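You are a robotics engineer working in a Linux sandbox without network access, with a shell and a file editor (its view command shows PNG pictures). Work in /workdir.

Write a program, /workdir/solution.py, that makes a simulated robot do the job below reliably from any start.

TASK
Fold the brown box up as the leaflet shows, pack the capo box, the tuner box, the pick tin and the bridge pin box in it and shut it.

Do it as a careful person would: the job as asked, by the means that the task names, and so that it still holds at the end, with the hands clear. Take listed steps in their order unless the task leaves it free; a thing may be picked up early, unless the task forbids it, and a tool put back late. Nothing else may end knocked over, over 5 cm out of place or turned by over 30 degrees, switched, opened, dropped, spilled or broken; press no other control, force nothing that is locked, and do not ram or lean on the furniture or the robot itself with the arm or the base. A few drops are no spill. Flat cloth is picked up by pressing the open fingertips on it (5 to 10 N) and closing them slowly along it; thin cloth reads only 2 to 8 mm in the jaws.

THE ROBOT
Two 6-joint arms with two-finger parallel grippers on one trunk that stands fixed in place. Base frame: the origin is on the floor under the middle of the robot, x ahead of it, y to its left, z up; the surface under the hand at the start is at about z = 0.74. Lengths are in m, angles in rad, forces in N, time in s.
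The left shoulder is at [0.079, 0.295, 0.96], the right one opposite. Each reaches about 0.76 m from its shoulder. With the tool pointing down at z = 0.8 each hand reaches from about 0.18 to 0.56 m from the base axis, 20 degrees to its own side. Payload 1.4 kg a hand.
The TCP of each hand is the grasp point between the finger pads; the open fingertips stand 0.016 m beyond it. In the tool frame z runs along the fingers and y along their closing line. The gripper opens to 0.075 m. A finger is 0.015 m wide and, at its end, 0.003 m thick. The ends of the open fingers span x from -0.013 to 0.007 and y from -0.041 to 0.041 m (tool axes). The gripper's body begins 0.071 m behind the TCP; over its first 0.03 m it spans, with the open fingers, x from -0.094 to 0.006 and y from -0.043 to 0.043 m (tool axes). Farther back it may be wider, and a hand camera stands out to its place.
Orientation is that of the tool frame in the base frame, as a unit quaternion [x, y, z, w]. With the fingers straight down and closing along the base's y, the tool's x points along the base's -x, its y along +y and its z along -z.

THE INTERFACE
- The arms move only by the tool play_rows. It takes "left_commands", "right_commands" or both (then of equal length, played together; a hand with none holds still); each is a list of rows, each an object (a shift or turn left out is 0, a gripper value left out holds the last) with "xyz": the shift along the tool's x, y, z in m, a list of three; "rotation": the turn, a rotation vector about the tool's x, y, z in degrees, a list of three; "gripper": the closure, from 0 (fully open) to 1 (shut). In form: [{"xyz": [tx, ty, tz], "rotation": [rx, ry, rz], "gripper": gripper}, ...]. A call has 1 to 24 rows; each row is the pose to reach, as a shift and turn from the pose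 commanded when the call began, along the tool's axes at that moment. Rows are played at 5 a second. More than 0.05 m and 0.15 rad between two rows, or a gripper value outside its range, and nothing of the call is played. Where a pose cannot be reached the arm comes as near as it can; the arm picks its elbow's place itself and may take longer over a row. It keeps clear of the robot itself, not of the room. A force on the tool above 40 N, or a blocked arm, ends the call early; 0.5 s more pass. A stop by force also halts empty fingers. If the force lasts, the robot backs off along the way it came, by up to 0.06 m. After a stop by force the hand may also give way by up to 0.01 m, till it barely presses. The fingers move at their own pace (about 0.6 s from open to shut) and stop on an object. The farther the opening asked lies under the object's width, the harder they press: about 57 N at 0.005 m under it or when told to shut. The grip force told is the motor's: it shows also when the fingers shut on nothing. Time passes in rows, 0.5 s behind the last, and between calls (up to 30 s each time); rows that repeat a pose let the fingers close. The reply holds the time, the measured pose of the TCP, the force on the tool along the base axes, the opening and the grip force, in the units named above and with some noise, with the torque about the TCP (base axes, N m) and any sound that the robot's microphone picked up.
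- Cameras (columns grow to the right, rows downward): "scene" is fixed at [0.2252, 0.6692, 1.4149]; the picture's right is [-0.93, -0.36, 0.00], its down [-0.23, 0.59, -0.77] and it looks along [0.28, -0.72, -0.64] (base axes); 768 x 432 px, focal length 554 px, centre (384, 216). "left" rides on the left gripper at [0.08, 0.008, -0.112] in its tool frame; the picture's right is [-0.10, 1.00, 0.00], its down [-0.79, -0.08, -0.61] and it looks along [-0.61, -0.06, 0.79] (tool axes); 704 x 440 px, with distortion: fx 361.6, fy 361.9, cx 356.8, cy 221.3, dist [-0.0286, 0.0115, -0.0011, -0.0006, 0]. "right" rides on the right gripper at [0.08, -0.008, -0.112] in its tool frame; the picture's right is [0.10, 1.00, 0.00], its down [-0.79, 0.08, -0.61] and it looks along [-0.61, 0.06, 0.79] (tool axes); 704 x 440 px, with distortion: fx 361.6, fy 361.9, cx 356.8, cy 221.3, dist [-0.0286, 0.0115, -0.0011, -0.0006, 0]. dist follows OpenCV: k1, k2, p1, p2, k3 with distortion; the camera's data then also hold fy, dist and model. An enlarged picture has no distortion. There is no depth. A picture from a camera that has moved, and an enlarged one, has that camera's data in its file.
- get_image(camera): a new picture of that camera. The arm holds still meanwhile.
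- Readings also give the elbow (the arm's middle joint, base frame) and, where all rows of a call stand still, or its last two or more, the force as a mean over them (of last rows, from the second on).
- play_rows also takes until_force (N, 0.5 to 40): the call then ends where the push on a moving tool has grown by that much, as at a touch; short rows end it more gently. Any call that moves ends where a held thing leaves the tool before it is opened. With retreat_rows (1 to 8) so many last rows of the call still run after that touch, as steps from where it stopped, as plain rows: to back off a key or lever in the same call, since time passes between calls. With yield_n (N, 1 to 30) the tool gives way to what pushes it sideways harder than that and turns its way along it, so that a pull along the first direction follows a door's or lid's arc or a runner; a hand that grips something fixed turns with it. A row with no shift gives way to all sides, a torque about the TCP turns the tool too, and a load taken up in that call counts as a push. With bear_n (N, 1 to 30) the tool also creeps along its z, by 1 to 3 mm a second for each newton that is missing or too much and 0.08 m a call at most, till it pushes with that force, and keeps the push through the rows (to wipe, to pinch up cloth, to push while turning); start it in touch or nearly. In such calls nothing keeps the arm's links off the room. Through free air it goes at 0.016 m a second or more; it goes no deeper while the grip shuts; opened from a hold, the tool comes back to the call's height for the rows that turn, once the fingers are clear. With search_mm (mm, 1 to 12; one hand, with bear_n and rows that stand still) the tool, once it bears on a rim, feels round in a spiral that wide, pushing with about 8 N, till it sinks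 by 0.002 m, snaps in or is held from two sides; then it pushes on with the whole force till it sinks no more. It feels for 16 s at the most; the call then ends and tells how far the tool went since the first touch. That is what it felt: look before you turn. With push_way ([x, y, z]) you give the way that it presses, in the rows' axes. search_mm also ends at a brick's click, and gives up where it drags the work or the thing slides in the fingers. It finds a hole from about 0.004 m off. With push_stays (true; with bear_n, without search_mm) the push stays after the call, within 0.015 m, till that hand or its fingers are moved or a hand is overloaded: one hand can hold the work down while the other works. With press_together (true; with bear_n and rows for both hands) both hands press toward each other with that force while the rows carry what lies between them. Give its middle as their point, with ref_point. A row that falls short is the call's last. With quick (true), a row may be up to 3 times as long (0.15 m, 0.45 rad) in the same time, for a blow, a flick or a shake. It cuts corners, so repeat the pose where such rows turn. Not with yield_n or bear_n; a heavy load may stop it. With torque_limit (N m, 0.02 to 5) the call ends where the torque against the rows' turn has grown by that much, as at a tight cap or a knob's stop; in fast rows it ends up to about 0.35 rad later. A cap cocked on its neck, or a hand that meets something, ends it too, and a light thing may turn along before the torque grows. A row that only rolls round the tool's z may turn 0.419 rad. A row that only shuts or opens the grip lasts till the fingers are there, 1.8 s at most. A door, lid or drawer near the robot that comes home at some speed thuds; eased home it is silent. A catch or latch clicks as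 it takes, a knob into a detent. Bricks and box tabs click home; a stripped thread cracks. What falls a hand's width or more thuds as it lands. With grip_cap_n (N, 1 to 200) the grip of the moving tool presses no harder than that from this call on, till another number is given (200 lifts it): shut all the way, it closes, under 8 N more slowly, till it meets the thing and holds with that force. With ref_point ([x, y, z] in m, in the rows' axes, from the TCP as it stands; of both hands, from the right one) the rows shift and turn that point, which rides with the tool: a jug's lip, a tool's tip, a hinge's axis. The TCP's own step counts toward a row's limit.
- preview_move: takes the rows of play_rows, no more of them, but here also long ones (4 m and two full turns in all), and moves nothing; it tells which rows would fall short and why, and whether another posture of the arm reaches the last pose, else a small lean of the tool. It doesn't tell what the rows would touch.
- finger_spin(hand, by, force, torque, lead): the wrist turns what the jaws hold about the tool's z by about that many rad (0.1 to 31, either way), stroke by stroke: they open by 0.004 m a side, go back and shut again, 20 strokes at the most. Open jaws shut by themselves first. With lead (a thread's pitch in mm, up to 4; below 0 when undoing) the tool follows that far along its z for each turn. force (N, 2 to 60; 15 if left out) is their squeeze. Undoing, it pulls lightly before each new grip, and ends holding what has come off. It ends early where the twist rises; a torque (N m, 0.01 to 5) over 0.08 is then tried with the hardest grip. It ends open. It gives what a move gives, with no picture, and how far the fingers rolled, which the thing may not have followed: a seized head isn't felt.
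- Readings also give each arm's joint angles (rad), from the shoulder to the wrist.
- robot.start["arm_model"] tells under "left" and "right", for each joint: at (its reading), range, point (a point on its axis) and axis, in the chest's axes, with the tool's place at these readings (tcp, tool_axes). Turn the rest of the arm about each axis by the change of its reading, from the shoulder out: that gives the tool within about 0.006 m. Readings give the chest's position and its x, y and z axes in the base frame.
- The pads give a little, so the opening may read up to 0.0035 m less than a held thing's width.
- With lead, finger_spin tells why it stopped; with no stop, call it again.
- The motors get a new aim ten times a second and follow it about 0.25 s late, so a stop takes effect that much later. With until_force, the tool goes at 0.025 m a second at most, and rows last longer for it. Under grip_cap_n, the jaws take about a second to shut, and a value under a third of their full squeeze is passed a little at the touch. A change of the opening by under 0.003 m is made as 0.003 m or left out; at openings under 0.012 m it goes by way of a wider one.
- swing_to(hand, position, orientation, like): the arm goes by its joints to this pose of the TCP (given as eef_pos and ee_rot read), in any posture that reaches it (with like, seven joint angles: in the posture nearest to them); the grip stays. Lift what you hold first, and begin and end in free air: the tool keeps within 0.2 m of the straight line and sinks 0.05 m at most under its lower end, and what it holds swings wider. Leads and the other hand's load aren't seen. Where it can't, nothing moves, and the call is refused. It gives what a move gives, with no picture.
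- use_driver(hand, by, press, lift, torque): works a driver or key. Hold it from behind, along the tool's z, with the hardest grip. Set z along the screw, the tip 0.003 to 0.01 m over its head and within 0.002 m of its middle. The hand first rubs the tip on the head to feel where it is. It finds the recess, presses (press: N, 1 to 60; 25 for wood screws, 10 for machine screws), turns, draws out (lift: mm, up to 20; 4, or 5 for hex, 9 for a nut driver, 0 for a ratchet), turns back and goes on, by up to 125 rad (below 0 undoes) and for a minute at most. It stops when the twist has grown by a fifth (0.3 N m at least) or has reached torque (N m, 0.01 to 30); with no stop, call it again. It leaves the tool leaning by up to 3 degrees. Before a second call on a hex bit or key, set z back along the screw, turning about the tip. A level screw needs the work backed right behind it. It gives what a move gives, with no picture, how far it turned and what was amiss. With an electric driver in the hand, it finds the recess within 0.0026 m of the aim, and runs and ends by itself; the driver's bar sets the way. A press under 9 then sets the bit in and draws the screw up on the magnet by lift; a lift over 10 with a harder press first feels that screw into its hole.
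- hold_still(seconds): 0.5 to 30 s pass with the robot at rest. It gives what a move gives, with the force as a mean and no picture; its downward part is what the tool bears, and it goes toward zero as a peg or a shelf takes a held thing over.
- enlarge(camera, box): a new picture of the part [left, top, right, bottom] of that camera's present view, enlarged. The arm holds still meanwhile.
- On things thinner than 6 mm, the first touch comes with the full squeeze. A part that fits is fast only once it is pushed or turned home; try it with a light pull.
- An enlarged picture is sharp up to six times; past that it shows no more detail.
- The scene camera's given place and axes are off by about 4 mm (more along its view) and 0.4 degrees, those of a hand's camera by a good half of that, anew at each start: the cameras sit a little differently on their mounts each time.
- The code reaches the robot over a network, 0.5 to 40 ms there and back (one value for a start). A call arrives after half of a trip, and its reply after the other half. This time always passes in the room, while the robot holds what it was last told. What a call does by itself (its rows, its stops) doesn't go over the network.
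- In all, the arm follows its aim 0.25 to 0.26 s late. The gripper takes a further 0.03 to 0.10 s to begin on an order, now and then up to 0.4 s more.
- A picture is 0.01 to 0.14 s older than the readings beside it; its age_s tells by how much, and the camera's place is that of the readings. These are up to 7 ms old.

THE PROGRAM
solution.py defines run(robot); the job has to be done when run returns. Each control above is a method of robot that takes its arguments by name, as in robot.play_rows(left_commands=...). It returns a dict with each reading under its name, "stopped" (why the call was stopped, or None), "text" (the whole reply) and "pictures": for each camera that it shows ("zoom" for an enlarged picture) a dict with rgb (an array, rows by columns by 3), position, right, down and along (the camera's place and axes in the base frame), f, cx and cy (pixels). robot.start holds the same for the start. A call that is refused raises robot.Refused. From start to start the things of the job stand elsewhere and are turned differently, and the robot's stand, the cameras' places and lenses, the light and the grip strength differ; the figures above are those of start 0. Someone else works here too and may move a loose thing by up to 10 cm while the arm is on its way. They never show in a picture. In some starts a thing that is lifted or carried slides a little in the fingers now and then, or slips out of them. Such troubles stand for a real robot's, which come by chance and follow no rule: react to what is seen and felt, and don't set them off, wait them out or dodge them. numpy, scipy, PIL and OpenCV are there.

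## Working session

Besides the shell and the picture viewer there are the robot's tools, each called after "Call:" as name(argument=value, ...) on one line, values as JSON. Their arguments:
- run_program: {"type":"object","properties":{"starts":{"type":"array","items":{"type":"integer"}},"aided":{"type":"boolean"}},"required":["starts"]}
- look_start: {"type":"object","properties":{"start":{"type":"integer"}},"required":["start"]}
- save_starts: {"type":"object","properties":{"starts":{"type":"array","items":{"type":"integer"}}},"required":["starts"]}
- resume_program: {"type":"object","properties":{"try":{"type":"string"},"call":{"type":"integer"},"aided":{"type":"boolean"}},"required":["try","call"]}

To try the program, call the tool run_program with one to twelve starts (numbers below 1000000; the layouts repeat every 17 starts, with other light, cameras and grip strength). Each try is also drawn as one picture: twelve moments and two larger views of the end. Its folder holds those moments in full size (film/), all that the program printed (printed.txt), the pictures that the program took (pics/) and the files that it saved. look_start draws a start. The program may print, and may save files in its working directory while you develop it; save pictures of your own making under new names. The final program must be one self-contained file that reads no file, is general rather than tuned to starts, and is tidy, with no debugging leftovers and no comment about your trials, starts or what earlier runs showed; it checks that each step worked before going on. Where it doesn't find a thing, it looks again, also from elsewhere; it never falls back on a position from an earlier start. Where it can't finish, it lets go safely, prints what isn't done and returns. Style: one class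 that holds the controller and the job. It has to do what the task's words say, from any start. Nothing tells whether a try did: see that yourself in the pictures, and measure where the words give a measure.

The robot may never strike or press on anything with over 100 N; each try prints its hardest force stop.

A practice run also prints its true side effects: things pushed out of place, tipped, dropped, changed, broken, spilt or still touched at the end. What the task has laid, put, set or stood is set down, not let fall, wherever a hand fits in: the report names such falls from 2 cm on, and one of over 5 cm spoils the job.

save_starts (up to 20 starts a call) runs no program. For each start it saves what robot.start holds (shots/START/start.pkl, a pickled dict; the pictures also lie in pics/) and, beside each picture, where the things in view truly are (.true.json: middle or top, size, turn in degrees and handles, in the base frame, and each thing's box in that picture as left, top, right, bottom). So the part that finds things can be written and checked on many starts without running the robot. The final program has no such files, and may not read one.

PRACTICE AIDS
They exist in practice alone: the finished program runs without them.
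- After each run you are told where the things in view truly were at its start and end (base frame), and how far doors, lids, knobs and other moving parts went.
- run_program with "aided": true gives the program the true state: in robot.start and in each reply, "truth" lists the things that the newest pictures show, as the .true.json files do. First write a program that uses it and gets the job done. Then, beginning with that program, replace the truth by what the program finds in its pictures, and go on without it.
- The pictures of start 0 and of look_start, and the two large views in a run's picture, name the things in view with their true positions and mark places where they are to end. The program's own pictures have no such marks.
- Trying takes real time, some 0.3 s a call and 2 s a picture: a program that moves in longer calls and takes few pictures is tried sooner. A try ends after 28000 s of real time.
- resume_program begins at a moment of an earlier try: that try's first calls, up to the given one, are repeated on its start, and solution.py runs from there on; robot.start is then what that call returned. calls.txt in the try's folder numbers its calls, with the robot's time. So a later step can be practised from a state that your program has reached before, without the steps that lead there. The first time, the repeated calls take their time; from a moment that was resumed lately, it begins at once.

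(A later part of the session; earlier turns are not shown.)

```bash
cd /workdir; ls; ls src tools runs | head -120; cat src/base.py src/model.py
```

```text
__pycache__
pics
runs
shots
solution.py
src
start0
tmp
tools
runs:
002_start1
003_start0
004_start0
005_start0
006_start0
007_start0
008_start0
009_start0
010_start0
011_start0
012_start0
013_start0
014_start0
015_start0
016_start0
017_start0
018_start0
019_start0
020_start0
021_start0
022_start0
022_start11
022_start3
023_start0
024_start0
025_start0
026_start0
027_start0

src:
base.py
dev0.py
dev1.py
dev2.py
exp1.py
exp10.py
exp11.py
exp12.py
exp13.py
exp14.py
exp15.py
exp2.py
exp3.py
exp4.py
exp5.py
exp6.py
exp7.py
exp8.py
exp9.py
model.py
ops.py

tools:
cal0.py
calfit.py
calfit2.py
clearfit.py
dry.py
flatfit.py
grip.py
lagfit.py
leaf.py
lib.py
mk.sh
mont.py
top.py
import numpy as np
import cv2
from scipy.spatial.transform import Rotation

SIDE = {"left": 1, "right": -1}
DOWN = np.diag([-1.0, 1.0, -1.0])
LIMITS = np.array([[-2.583, 3.019], [-1.536, 2.059], [0.035, 3.054], [-1.536, 1.536], [0.035, 3.107], [-2.059, 2.059]])


def rot(axis, deg):
    return Rotation.from_rotvec(np.radians(deg) * np.eye(3)["xyz".index(axis)]).as_matrix()


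def pose(p=(0, 0, 0), r=np.eye(3)):
    t = np.eye(4)
    t[:3, :3], t[:3, 3] = r, p
    return t


def inv(t):
    return pose(-t[:3, :3].T @ t[:3, 3], t[:3, :3].T)


def carry(t, pts):
    return np.asarray(pts, float) @ t[:3, :3].T + t[:3, 3]


def rotvec(r):
    return Rotation.from_matrix(r).as_rotvec()


def unit(v):
    v = np.asarray(v, float)
    return v / np.linalg.norm(v)


def blend(a, b, s):
    r = a[:3, :3] @ Rotation.from_rotvec(s * rotvec(a[:3, :3].T @ b[:3, :3])).as_matrix()
    return pose(a[:3, 3] + s * (b[:3, 3] - a[:3, 3]), r)


def aim(z, x):
    """Tool axes with the fingers along z and the camera's side as near to x as can be."""
    z = unit(z)
    y = unit(np.cross(z, x))
    return np.column_stack([np.cross(y, z), y, z])


def links(hand, q):
    """Frames of the arm's links (upper arm, forearm, wrist, hand, tool) for its six joint angles."""
    s, d = SIDE[hand], np.degrees(q)
    upper = pose((0.06, 0.3 * s, 0.96), rot("z", -s * d[0])) @ pose((0.02, 0, 0), rot("y", d[1]))
    fore = upper @ pose((0, 0, 0.264), rot("y", d[2] - 90))
    wrist = fore @ pose((0.245, 0, 0.06), rot("y", d[3] - 90))
    palm = wrist @ pose((0, 0, -0.074), rot("x", s * (d[4] - 90)))
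    tool = palm @ pose(r=rot("z", s * d[5])) @ pose((-0.044, 0, -0.1663), DOWN)
    return upper, fore, wrist, palm, tool


def joints_for(hand, t):
    """Joint angles for a tool pose and the least margin (rad) to a limit; below 0 it is out of reach."""
    s = SIDE[hand]
    w = carry(t, (-0.044, 0, -0.1663)) - (0.06, 0.3 * s, 0.96)
    az = np.arctan2(w[1], w[0])
    m = rot("z", -np.degrees(az)) @ t[:3, :3] @ DOWN
    pitch, yaw, roll = np.arctan2(m[0, 2], m[2, 2]), -np.arcsin(np.clip(m[1, 2], -1, 1)), np.arctan2(m[1, 0], m[1, 1])
    x, z = np.hypot(w[0], w[1]) - 0.02 + 0.074 * np.sin(pitch), w[2] + 0.074 * np.cos(pitch)
    a, b, d = 0.264, np.hypot(0.245, 0.06), np.hypot(x, z)
    c = (d * d - a * a - b * b) / (2 * a * b)
    bend = np.arccos(np.clip(c, -1, 1))
    shoulder = np.arctan2(x, z) - np.arctan2(b * np.sin(bend), a + b * np.cos(bend))
    elbow = bend + np.arctan2(0.06, 0.245)
    q = np.array([-s * az, shoulder, elbow, pitch + np.pi - shoulder - elbow, np.pi / 2 + s * yaw, s * roll])
    margin = min((q - LIMITS[:, 0]).min(), (LIMITS[:, 1] - q).min(), 5 * (a + b - 0.012 - d))
    return q, margin

# The blank in mm: u runs from the front to the lid, v to the left; hinges lie at mid thickness.
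HALF = 1.4
MIRROR = np.diag([1.0, -1.0, 1.0, 1.0])
PANELS = {  # name: parent, point on the hinge, hinge axis, outline (left half, or the left one of a pair)
    "floor": (None, None, None, [(-69.1, 0), (-69.1, 86.5), (69, 86.5), (69, 0)]),
    "front": ("floor", (-69.1, 0), (0, 1), [(-69.1, 0), (-69.1, 86.6), (-114.1, 86.6), (-114.1, 0)]),
    "top": ("front", (-114.1, 0), (0, 1), [(-114.1, 0), (-114.1, 82.6), (-120.9, 82.6), (-120.9, 0)]),
    "inner": ("top", (-120.9, 0), (0, 1), [(-120.9, 0), (-120.9, 82.6), (-162.3, 79.7), (-162.3, 64.5), (-165.2, 63), (-165.2, 31), (-162.3, 29), (-162.3, 0)]),
    "back": ("floor", (69, 0), (0, -1), [(69, 0), (69, 85.2), (114, 85.2), (114, 0)]),
    "lid": ("back", (114, 0), (0, -1), [(114, 0), (114, 81.8), (240, 81.8), (240, 0)]),
    "tuck": ("lid", (240, 0), (0, -1), [(240, 0), (240, 76.1), (276, 63.8), (276, 0)]),
    "side": ("floor", (0, 86.5), (1, 0), [(-65.7, 86.5), (-65.7, 130), (65.7, 130), (65.7, 86.5)]),
    "fear": ("side", (-65.7, 0), (0, 1), [(-65.7, 88.7), (-123.3, 88.7), (-123.3, 118.2), (-103.5, 128.1), (-65.7, 128.1)]),
    "bear": ("side", (65.7, 0), (0, -1), [(65.7, 88.7), (117.1, 88.7), (117.1, 118.2), (97.3, 128.1), (65.7, 128.1)]),
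    "wing": ("lid", (0, 81.8), (1, 0), [(119.7, 81.8), (121.4, 87.5), (126, 94.1), (134.3, 101.9), (145.7, 109.7), (159.2, 116.9), (219.2, 116.9), (233, 81.8)]),
}
FINGER = np.array([(15, -5, 2.5), (-12, -29, 6), (-33, -52, 14), (-44, -72, 20), (-52, -94, 24), (-62, -94, 24)])  # z, far edge, thickness


def hinge(point, axis, deg):
    p = np.array([*point, HALF]) / 1000
    r = Rotation.from_rotvec(np.radians(deg) * np.array([*axis, 0.0])).as_matrix()
    return pose(p - r @ p, r)


def folded(name, angles):
    """Carries the flat blank's points of a (left) panel to their place at these fold angles."""
    parent, point, axis, _ = PANELS[name]
    return np.eye(4) if parent is None else folded(parent, angles) @ hinge(point, axis, angles.get(name, 0))


def outline(name):
    pts = np.array(PANELS[name][3], float)
    return np.vstack([pts[1:-1], pts[-2:0:-1] * (1, -1)]) if pts[0, 1] == 0 else pts


def finger_points(gap):
    """Points on the edges of both fingers, in the tool frame."""
    z = np.r_[np.arange(15, -33, -1.0), np.arange(-33, -63, -3.0)]
    far, thick = (np.interp(-z, -FINGER[:, 0], FINGER[:, k]) for k in (1, 2))
    return np.vstack([np.column_stack([x + 0 * z, s * (gap * 500 + t), z]) for s in (1, -1) for x in (6, far, (6 + far) / 2) for t in (0 * z, thick)]) / 1000


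def inside(poly, pts):
    from_, to = poly, np.roll(poly, -1, 0)
    x, y = pts[:, :1], pts[:, 1:2]
    crosses = ((from_[:, 1] > y) != (to[:, 1] > y)) & (x < from_[:, 0] + (y - from_[:, 1]) * (to[:, 0] - from_[:, 0]) / (to[:, 1] - from_[:, 1] + 1e-12))
    return crosses.sum(1) % 2 == 1


def against(name, angles, spot, r, gap=0.0, finger=0, clear=0.0, face=-1):
    """Tool pose with a fingertip over the spot (flat mm) of a panel and the finger just touching its outer (-1) or inner (1) face."""
    f = folded(name, angles)
    local = f[:3, :3].T @ r
    tip = np.array([0.0005, finger * (gap / 2 + 0.001), 0.015])
    pts = finger_points(gap)
    pts = ((pts[pts[:, 1] * finger >= 0] - tip) @ local.T) * 1000 + (*spot, 0)
    near = pts[inside(outline(name), pts)]
    lift = HALF + face * (HALF + clear - (face * near[:, 2]).min() if len(near) else HALF + clear)
    return f @ pose(np.array([*spot, lift]) / 1000 - local @ tip, local)


# Capsules round the arm: link, two ends (mm), radius, and whether it rides on a finger.
SHELL = [(4, (3, 1, 12), (0, 12, -52), 8, 1), (4, (-3, 1, 12), (-88, 12, -52), 8, 1), (4, (2, 12, -62), (-90, 12, -62), 14, 1),
         (4, (-44, -22, -80), (-44, 22, -80), 26, 0), (4, (-44, 0, -95), (-44, 0, -170), 32, 0), (4, (-44, 0, -123), (80, 0, -121), 9, 0),
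         (4, (86, 0, -119), (88, 0, -122), 22, 0), (2, (-8, 0, 0), (9, 0, -60), 46, 0), (2, (6, 0, -50), (68, 0, -77), 37, 0), (1, (0, 0, 60), (250, 0, 62), 42, 0)]


def shell(hand, q, gap):
    frames = links(hand, q)
    parts = [(carry(frames[k], (np.array([a, b]) + (0, rides * gap * 500, 0)) * (1, s, 1) / 1000), r / 1000) for k, a, b, r, rides in SHELL for s in (1, -1)[:1 + rides]]
    return np.array([p[0] for p in parts]), np.array([p[1] for p in parts])


def apart(one, two):
    """Least distance between two sets of capsules."""
    (a, ra), (b, rb) = one, two
    u, v, w = (a[:, 1] - a[:, 0])[:, None], (b[:, 1] - b[:, 0])[None], a[:, None, 0] - b[None, :, 0]
    uu, uv, vv, uw, vw = ((x * y).sum(-1) for x, y in ((u, u), (u, v), (v, v), (u, w), (v, w)))
    s = np.clip((uv * vw - vv * uw) / (uu * vv - uv * uv + 1e-14), 0, 1)
    t = np.clip((uv * s + vw) / vv, 0, 1)
    s = np.clip((uv * t - uw) / uu, 0, 1)
    return (np.linalg.norm(w + s[..., None] * u - t[..., None] * v, axis=-1) - ra[:, None] - rb).min()
```

```bash
cd /workdir; cat src/dev2.py src/ops.py src/exp14.py; cat tools/mk.sh tools/dry.py tools/lib.py
```

```text
STICK = np.radians([[0.26, 0.33, 0.75, 0.57, 0.55, 0.62], [0, 0.09, 0, 0.3, 0.9, 0]])
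SAG = np.radians([[0.05, 0.15, -0.08, -0.1, 0.05, 0.05], [0, -0.03, 0, 0, -0.4, 0]])
LASH = np.radians([-0.17, -0.06, -0.02, -0.05, -0.04, -0.03])
FLEX = np.radians([0, 0.1, 0.05, 0.5, 0.4, 0])
GAIN = np.array([80, 80, 80, 10, 10, 10.0])
TIP = np.array([0.0005, 0, 0.015])
CAL0 = {'left': [[0.01275, -0.02509, 0.00631, 0.02494, 0.02654, -0.01897], [-5e-05, -0.00113, 0.00199, 0.00314, -0.00107, -0.00063], [0.00971, -0.0019, -0.00374, 0.0, -0.0, -0.0]], 'right': [[0.00687, -0.02951, 0.00623, -0.00826, 0.03288, -0.04183], [0.00081, -0.00036, -0.00152, 0.00329, -0.00371, -0.00402], [0.00022, 0.00516, -0.00303, -0.0, -0.0, 0.0]]}


def axes(hand, q):
    """Points on the six joint axes and their directions."""
    s = SIDE[hand]
    upper, fore, wrist, palm, tool = links(hand, q)
    points = np.array([(0.06, 0.3 * s, 0.96), upper[:3, 3], fore[:3, 3], wrist[:3, 3], palm[:3, 3], palm[:3, 3]])
    return points, np.array([(0, 0, -s), upper[:3, 1], upper[:3, 1], upper[:3, 1], s * palm[:3, 0], s * palm[:3, 2]])


def jacobian(hand, q, point):
    points, dirs = axes(hand, q)
    return np.cross(dirs, point - points).T


def weight(hand, q):
    """Torque of the arm's own weight about each joint."""
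    torque = np.zeros(6)
    parts = ((1.47, (0, 0, 0.13)), (0.98, (0.12, 0, 0.05)), (0.47, (0.03, 0, -0.05)), (0.4, (0, 0, 0)), (0.7, (-0.04, 0, -0.09)))
    points, dirs = axes(hand, q)
    for i, (frame, (mass, middle)) in enumerate(zip(links(hand, q), parts)):
        torque[:i + 2] -= 9.81 * mass * np.cross(dirs, carry(frame, middle) - points)[:i + 2, 2]
    return torque


def within(hand, q):
    """The tool pose at these joint angles, cut to what the arm can take."""
    return links(hand, np.clip(q, LIMITS[:, 0] + (0.01, 0.01, 0.55, 0.01, 0.05, 0.01), LIMITS[:, 1] - 0.01))[-1]


class Arms:
    def __init__(self, robot):
        self.robot = robot
        self.last = robot.start
        self.cal = {h: np.array(CAL0[h]) for h in SIDE}
        self.cmd = {h: links(h, self.q(h))[-1] for h in SIDE}
        self.goal = {h: self.true(h) for h in SIDE}
        self.push = {h: np.zeros(3) for h in SIDE}
        self.gap = {h: self.last[h + "_finger_gap"] for h in SIDE}
        self.log = []

    def q(self, hand):
        return np.delete(np.array(self.last[hand + "_joint angles"]), 2)

    def lag(self, hand):
        return joints_for(hand, self.cmd[hand])[0] - self.q(hand)

    def true(self, hand):
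        q, c, lag = self.q(hand), self.cal[hand], self.lag(hand)
        return pose(c[2, :3]) @ links(hand, q + c[0] + FLEX * weight(hand, q) + LASH * np.tanh(lag / 0.003))[-1]

    def motor(self, hand, t):
        c = self.cal[hand]
        q, margin = joints_for(hand, pose(-c[2, :3]) @ t)
        return q - c[0] - FLEX * weight(hand, q), margin

    def swing(self, hand, t):
        q, m = self.motor(hand, t)
        if m < 0: print("swing out of reach", hand, q.round(2), m)
        c = links(hand, q)[-1]
        self.last = self.robot.swing_to(hand=hand, position=c[:3, 3].tolist(), orientation=Rotation.from_matrix(c[:3, :3]).as_quat().tolist(), like=np.insert(q, 2, 0).tolist())
        self.cmd[hand], self.goal[hand], self.push[hand] = c, t.copy(), np.zeros(3)

    def play(self, rows, gaps=None, **options):
        gaps, k = gaps or {}, 0
        while k < len(next(iter(rows.values()))):
            steps = [inv(r[k - 1] if k else self.cmd[h]) @ r[k] for h, r in rows.items()]
            if max(max(np.linalg.norm(d[:3, 3]) / 0.048, np.linalg.norm(rotvec(d[:3, :3])) / 0.147) for d in steps) < 1:
                k += 1
                continue
            for h, r in rows.items():
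                r.insert(k, blend(r[k - 1] if k else self.cmd[h], r[k], 0.5))
            for g in gaps.values():
                g.insert(k, g[max(k - 1, 0)])
        for i in range(0, len(next(iter(rows.values()))), 24):
            call = {}
            for h in rows:
                ds = [inv(self.cmd[h]) @ t for t in rows[h][i:i + 24]]
                call[h + "_commands"] = [{"xyz": d[:3, 3].tolist(), "rotation": np.degrees(rotvec(d[:3, :3])).tolist()} for d in ds]
                if gaps and h in gaps:
                    for row, g in zip(call[h + "_commands"], gaps[h][i:i + 24]):
                        row["gripper"] = float(np.clip(1 - g / 0.075, 0, 1))
                self.cmd[h] = rows[h][i:i + 24][-1]
            self.last = self.robot.play_rows(**call, **options)
            for k, v in self.last.items():
                if "short" in k: print("  SHORT", k, v)
            if "short" in self.last["text"] and not any("short" in k for k in self.last): print("  SHORT", [l for l in self.last["text"].split("\n") if "short" in l])
            if self.last["stopped"]:
                print("  stopped:", self.last["stopped"])
                for h in rows:
                    self.cmd[h] = links(h, self.q(h))[-1]
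                    self.goal[h] = self.true(h)
                return False
        return True

    def move(self, step=0.015, turn=0.09, rest=0, **paths):
        """Each path is a list of way points: a pose, or a dict with pose, push (N) and gap (m)."""
        states = {}
        for h, path in paths.items():
            states[h] = [dict(pose=self.goal[h], push=self.push[h], gap=self.gap[h])]
            for w in path if isinstance(path, list) else [path]:
                states[h].append({**states[h][-1], **(w if isinstance(w, dict) else {"pose": w})})
        legs = max(len(p) for p in states.values())
        states = {h: p + [p[-1]] * (legs - len(p)) for h, p in states.items()}
        fine = {h: [] for h in states}
        for i in range(legs - 1):
            n = 1
            for p in states.values():
                d = inv(p[i]["pose"]) @ p[i + 1]["pose"]
                n = max(n, np.linalg.norm(d[:3, 3]) / step, np.linalg.norm(rotvec(d[:3, :3])) / turn, np.linalg.norm(np.subtract(p[i]["push"], p[i + 1]["push"])) / 2, abs(p[i]["gap"] - p[i + 1]["gap"]) / 0.025)
            n = int(np.ceil(n - 1e-6))
            for h, p in states.items():
                for s in np.arange(1, n + 1) / n:
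                    fine[h].append((blend(p[i]["pose"], p[i + 1]["pose"], s), (1 - s) * np.array(p[i]["push"]) + s * np.array(p[i + 1]["push"]), (1 - s) * p[i]["gap"] + s * p[i + 1]["gap"]))
        rows, gaps = {}, {}
        for h, way in fine.items():
            rows[h], before, lead, worst = [], self.q(h), np.zeros(6), 1
            for t, push, gap in way:
                q, margin = self.motor(h, t)
                worst = min(worst, margin)
                d = q - before
                lead = np.where(abs(d) > 0.0015, np.sign(d), 0.5 * lead)
                before = np.where(abs(d) > 0.0015, q, before)
                bend = jacobian(h, q, carry(t, TIP)).T @ push / GAIN
                load = weight(h, q)
                stick, held = STICK[0] + STICK[1] * abs(load), q + bend + SAG[0] + SAG[1] * load
                rows[h].append(within(h, held + lead * (0.9 * stick - LASH)))
            if worst < 0: print("  !! out of reach", h, round(worst, 3))
            rows[h] += [within(h, held + 0.6 * lead * stick)] * rest
            if way[-1][2] != self.gap[h] or way[0][2] != self.gap[h]:
                gaps[h] = [w[2] for w in way] + [way[-1][2]] * rest
            self.goal[h], self.push[h], self.gap[h] = way[-1]
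        n = len(next(iter(rows.values())))
        c = [apart(*[shell(h, joints_for(h, fine[h][min(k, len(fine[h]) - 1)][0] if h in rows else self.goal[h])[0], gaps[h][k] if h in gaps else self.gap[h]) for h in SIDE]) for k in range(n)]
        self.log.append((min(c), min(joints_for(h, w[0])[1] for h in fine for w in fine[h])))
        if min(c) < 0.004: print("  !! arms close %.0f at row %d of %d" % (min(c) * 1000, np.argmin(c) + 1, n))
        return self.play(rows, gaps)

    def settle(self, *hands, tol=0.0008):
        for i in range(4):
            off = [h for h in hands if np.linalg.norm(carry(self.true(h), TIP) - carry(self.goal[h], TIP)) > tol]
            if not off: break
            self.move(**{h: {} for h in off}, rest=0)
        return i

    def tell(self, hand, label=""):
        t = inv(self.B) @ self.true(hand)
        e = carry(t, TIP) - carry(inv(self.B) @ self.goal[hand], TIP)
        print("%s %s tip %s err %s lag %s F %s" % (label, hand[0], (carry(t, TIP) * 1000).round(1), (e * 1000).round(1), np.degrees(self.lag(hand)).round(1), self.last[hand + "_force"]))

    def state(self, label=""):
        out = []
        for t in self.last.get("truth", []):
            if t["name"] == "brown box":
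                out.append("box %s %s tilt %s" % (t["centre"], t["yaw"], t["tilt"]))
            elif "now" in t:
                if abs(t["now"]) > 1: out.append("%s=%d" % ("".join(w[0] for w in t["name"].split()[2:]), round(t["now"])))
        print(label, "t=%.0f" % self.last["time"], " ".join(out[:1] + sorted(out[1:])))

    def at(self, p, r, tip=TIP):
        """Tool pose with the fingertip at p (mm) and the axes r, in the box frame."""
        return self.B @ pose(np.array(p) / 1000 - r @ tip, r)

    def sync(self):
        """Box frame from the truth (aided runs)."""
        T = {t["name"]: t for t in self.last["truth"]}
        b = T["brown box"]
        self.B = pose((*b["centre"][:2], 0.74), rot("z", b["yaw"] + 90))

    def P(self, s, t):
        """A pose of the box frame, mirrored for s = -1, in the base frame."""
        return self.B @ (t if s > 0 else MIRROR @ t @ MIRROR)

    def F(self, s, f):
        return self.B[:3, :3] @ (np.array(f) * (1, s, 1))

    def zoom(self, p=(0, 0, 20), w=300):
        c = self.robot.start["pictures"]["scene"] if "scene" in self.robot.start["pictures"] else SCENE0
        d = carry(self.B, np.array(p) / 1000) - c["position"]; z = d @ c["along"]
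        x, y = c["cx"] + c["f"] * (d @ c["right"]) / z, c["cy"] + c["f"] * (d @ c["down"]) / z
        x, y = np.clip(x, w / 2, 768 - w / 2), np.clip(y, w * .28, 432 - w * .28)
        self.last = {**self.last, **self.robot.enlarge(camera="scene", box=[int(x - w / 2), int(y - w * .28), int(x + w / 2), int(y + w * .28)])}

SCENE0 = {"position": np.array([0.2252, 0.6692, 1.4149]), "right": np.array([-0.9328, -0.3603, 0.0]), "down": np.array([-0.2297, 0.5947, -0.7705]), "along": np.array([0.2776, -0.7187, -0.6375]), "f": 553.6, "cx": 384.0, "cy": 216.0}


def save(a, name):
    if "dry" in a.last: return
    import pickle
    pickle.dump({k: v for k, v in vars(a).items() if k not in ("robot", "last")}, open("state_%s.pkl" % name, "wb"))
    print("saved", name, "at t=%.1f" % a.last["time"])


def load(a, path):
    import pickle
    vars(a).update(pickle.load(open("/workdir/runs/" + path, "rb")))


def angle(a, name):
    return ([t["now"] for t in a.last["truth"] if t["name"].endswith(name)] + [np.nan])[0]



def at(p, r, tip=TIP):
    return pose(np.array(p) / 1000 - r @ np.array(tip), r)


def lean(side=0, front=0, spin=0):
    """Tool axes for the left hand: its body leans to its own side and to the front of the box; spin 90 turns the camera to its own side."""
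    return rot("y", -front) @ rot("x", -side) @ rot("z", -spin) @ DOWN


HAND = {1: "left", -1: "right"}

EDGE = np.array([0.006, 0, 0.015])


def seesaw(a, s=1, top=45, u=-20):
    me, other = HAND[s], HAND[-s]
    hold = lambda z: a.P(-s, at((u, 102, z), lean(33, 0, 90), EDGE))
    pad = EDGE + (0, 0.0375, 0)
    def arc(ang, N=4.5, out=0, up=0):
        c, n, T = np.cos(np.radians(ang)), np.sin(np.radians(ang)), min(ang / 20, 1) * 1.8
        N = N and N + 4.5 * min(ang / 15, 1)
        return dict(pose=a.P(s, at((u, -86.5 + (216.5 + out) * c, (216.5 + out) * n + up), lean(6 - 0.25 * ang, 3 + 0.4 * ang), pad)), push=a.F(s, (0, -N * c - T * n, -N * n + T * c)) * (N > 0))
    a.swing(other, hold(60))
    a.swing(me, arc(0, 0, 8, 50)["pose"])
    a.move(**{other: hold(15), me: arc(0, 0, 7, 15)}, rest=1)
    a.move(**{other: [hold(3), dict(push=(0, 0, -22))], me: [arc(0, 0, 4), dict(push=(0, 0, -4))]}, step=0.006)
    a.move(**{me: dict(pose=arc(0)["pose"], push=a.F(s, (0, -4.5, -4)))}, step=0.002, rest=1)
    a.move(**{me: [arc(x) for x in (0.5, 2, 5, 9, *range(13, top + 1, 4))]})
    a.state("seesaw top"); a.tell(me)
    a.move(**{me: [arc(x) for x in (top - 6, top - 12, top - 18, top - 24)]})
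    a.state("seesaw back")
    a.move(**{me: [arc(top - 26, 0), arc(top - 26, 0, 25)]})
    a.state("seesaw")


def hold_floor(a, s, z, u=0, v=10):
    return a.P(s, at((u, v, z), lean(25, 5, 90), EDGE))


def side_up(a, s, top=150, first=False):
    me, other = HAND[s], HAND[-s]
    R = lean(48, 12)
    def on(x, F=0):
        t = against("side", {"side": x}, (0, 121), R)
        t[2, 3] += max(0, 0.006 - carry(t, TIP)[2])
        return dict(pose=a.P(s, t), push=a.F(s, F * np.array((0, -np.sin(np.radians(x)), np.cos(np.radians(x))))))
    if first:
        a.move(**{me: [dict(pose=a.P(s, at((0, 150, 50), R)), gap=0), a.P(s, at((0, 140, 14), R)), a.P(s, at((0, 114, 10), R))]}, turn=0.14)
        a.move(**{other: [dict(push=(0, 0, 0)), pose((0, 0, 0.05)) @ a.goal[other], hold_floor(a, -s, 55), hold_floor(a, -s, 3), dict(push=(0, 0, -22))]})
        a.state("held")
    else:
        a.move(**{other: [dict(pose=hold_floor(a, -s, 70), gap=0.075), hold_floor(a, -s, 12)], me: [dict(pose=a.P(s, at((0, 150, 70), R)), gap=0), a.P(s, at((0, 138, 12), R))]}, turn=0.14, step=0.025)
        a.move(**{other: [hold_floor(a, -s, 3), dict(push=(0, 0, -22))], me: [a.P(s, at((0, 135, 6), R)), a.P(s, at((0, 120, 6), R))]}, step=0.006)
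        a.state("under")
    a.move(**{me: [on(x, 5) for x in range(35, top + 1, 5)]}, rest=1)
    a.state("top"); a.tell(me)
    return on

def run(robot):
    np.set_printoptions(suppress=True, linewidth=150)
    a = Arms(robot)
    a.sync()
    seesaw(a)
    if not angle(a, "right side") > 6: return
    for s in (1, -1):
        me, other = HAND[s], HAND[-s]
        on = side_up(a, s, 145, first=s > 0)
        a.move(**{me: [on(x, (x - 80) / 14) for x in range(135, 74, -15)]}); a.state("  back")
        if s < 0:
            a.move(**{me: [on(x, 5) for x in range(90, 151, 15)] + [on(155, 10)]}, rest=1); a.state("top2"); a.tell(me)
            a.move(**{me: [on(x, (x - 80) / 14) for x in range(135, 74, -15)]}); a.state("  back")
        a.move(**{me: [dict(pose=a.P(s, at((0, 130, 50), lean(40, 12))), push=(0, 0, 0)), a.P(s, at((0, 130, 80), lean(30, 10, 30)))], other: [dict(push=(0, 0, 0)), hold_floor(a, -s, 80, v=100)]}, step=0.025)
        a.state("off"); a.sync()
    save(a, "a")
#!/bin/bash
cd /workdir/src; cat "$@" > ../solution.py; python3 -m py_compile ../solution.py && echo built
# dry.py [x y yaw]: runs solution.py against a robot that follows its commands exactly
import sys, pickle, numpy as np
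src=open('/workdir/solution.py').read(); G={}; exec(src,G)
from scipy.spatial.transform import Rotation
class Fake:
    Refused=RuntimeError
    def __init__(s,box):
        s.start=dict(pickle.load(open('/workdir/shots/0/start.pkl','rb')),dry=1,stopped=None,text='')
        s.start['truth']=[dict(name='brown box',centre=[box[0],box[1],0.741],yaw=box[2]-90,tilt=0)]
        s.r=dict(s.start); s.T={h:G['links'](h,np.delete(s.r[h+'_joint angles'],2))[-1] for h in ('left','right')}
    def put(s,h,t):
        s.T[h]=t; s.r={**s.r,h+'_joint angles':np.insert(G['joints_for'](h,t)[0],2,0)}
    def play_rows(s,**k):
        for h in ('left','right'):
            if h+'_commands' in k:
                w=k[h+'_commands'][-1]; s.put(h,s.T[h]@G['pose'](w['xyz'],Rotation.from_rotvec(np.radians(w['rotation'])).as_matrix())); n=len(k[h+'_commands'])
        s.r['time']+=n/5+.5; return s.r
    def swing_to(s,hand,position,orientation,like=None):
        s.put(hand,G['pose'](position,Rotation.from_quat(orientation).as_matrix())); s.r['time']+=1.5; return s.r
    def __getattr__(s,n): return lambda **k: s.r
box=[float(x) for x in sys.argv[1:4]] or [0.412,0.05,6.2]
A=G['Arms']; st=A.state
def state(a,label=''):
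    if a.log: print('%-14s clear %4.0f reach %5.2f t=%.0f'%(label,min(l[0] for l in a.log)*1000,min(l[1] for l in a.log),a.last['time']))
    a.log=[]
A.state=state; A.tell=lambda *a,**k:None; G['angle']=lambda a,n:45.0
ld=G['load']
def load(a,p):
    ld(a,p); a.log=[]
    for h in a.cmd: a.robot.put(h,a.cmd[h])
    a.last=a.robot.r
G['load']=load
G['run'](Fake(box))
import numpy as np
for f in ('base','model','dev2'): exec(open('/workdir/src/%s.py'%f).read())
np.set_printoptions(precision=2,suppress=True,linewidth=170)
```

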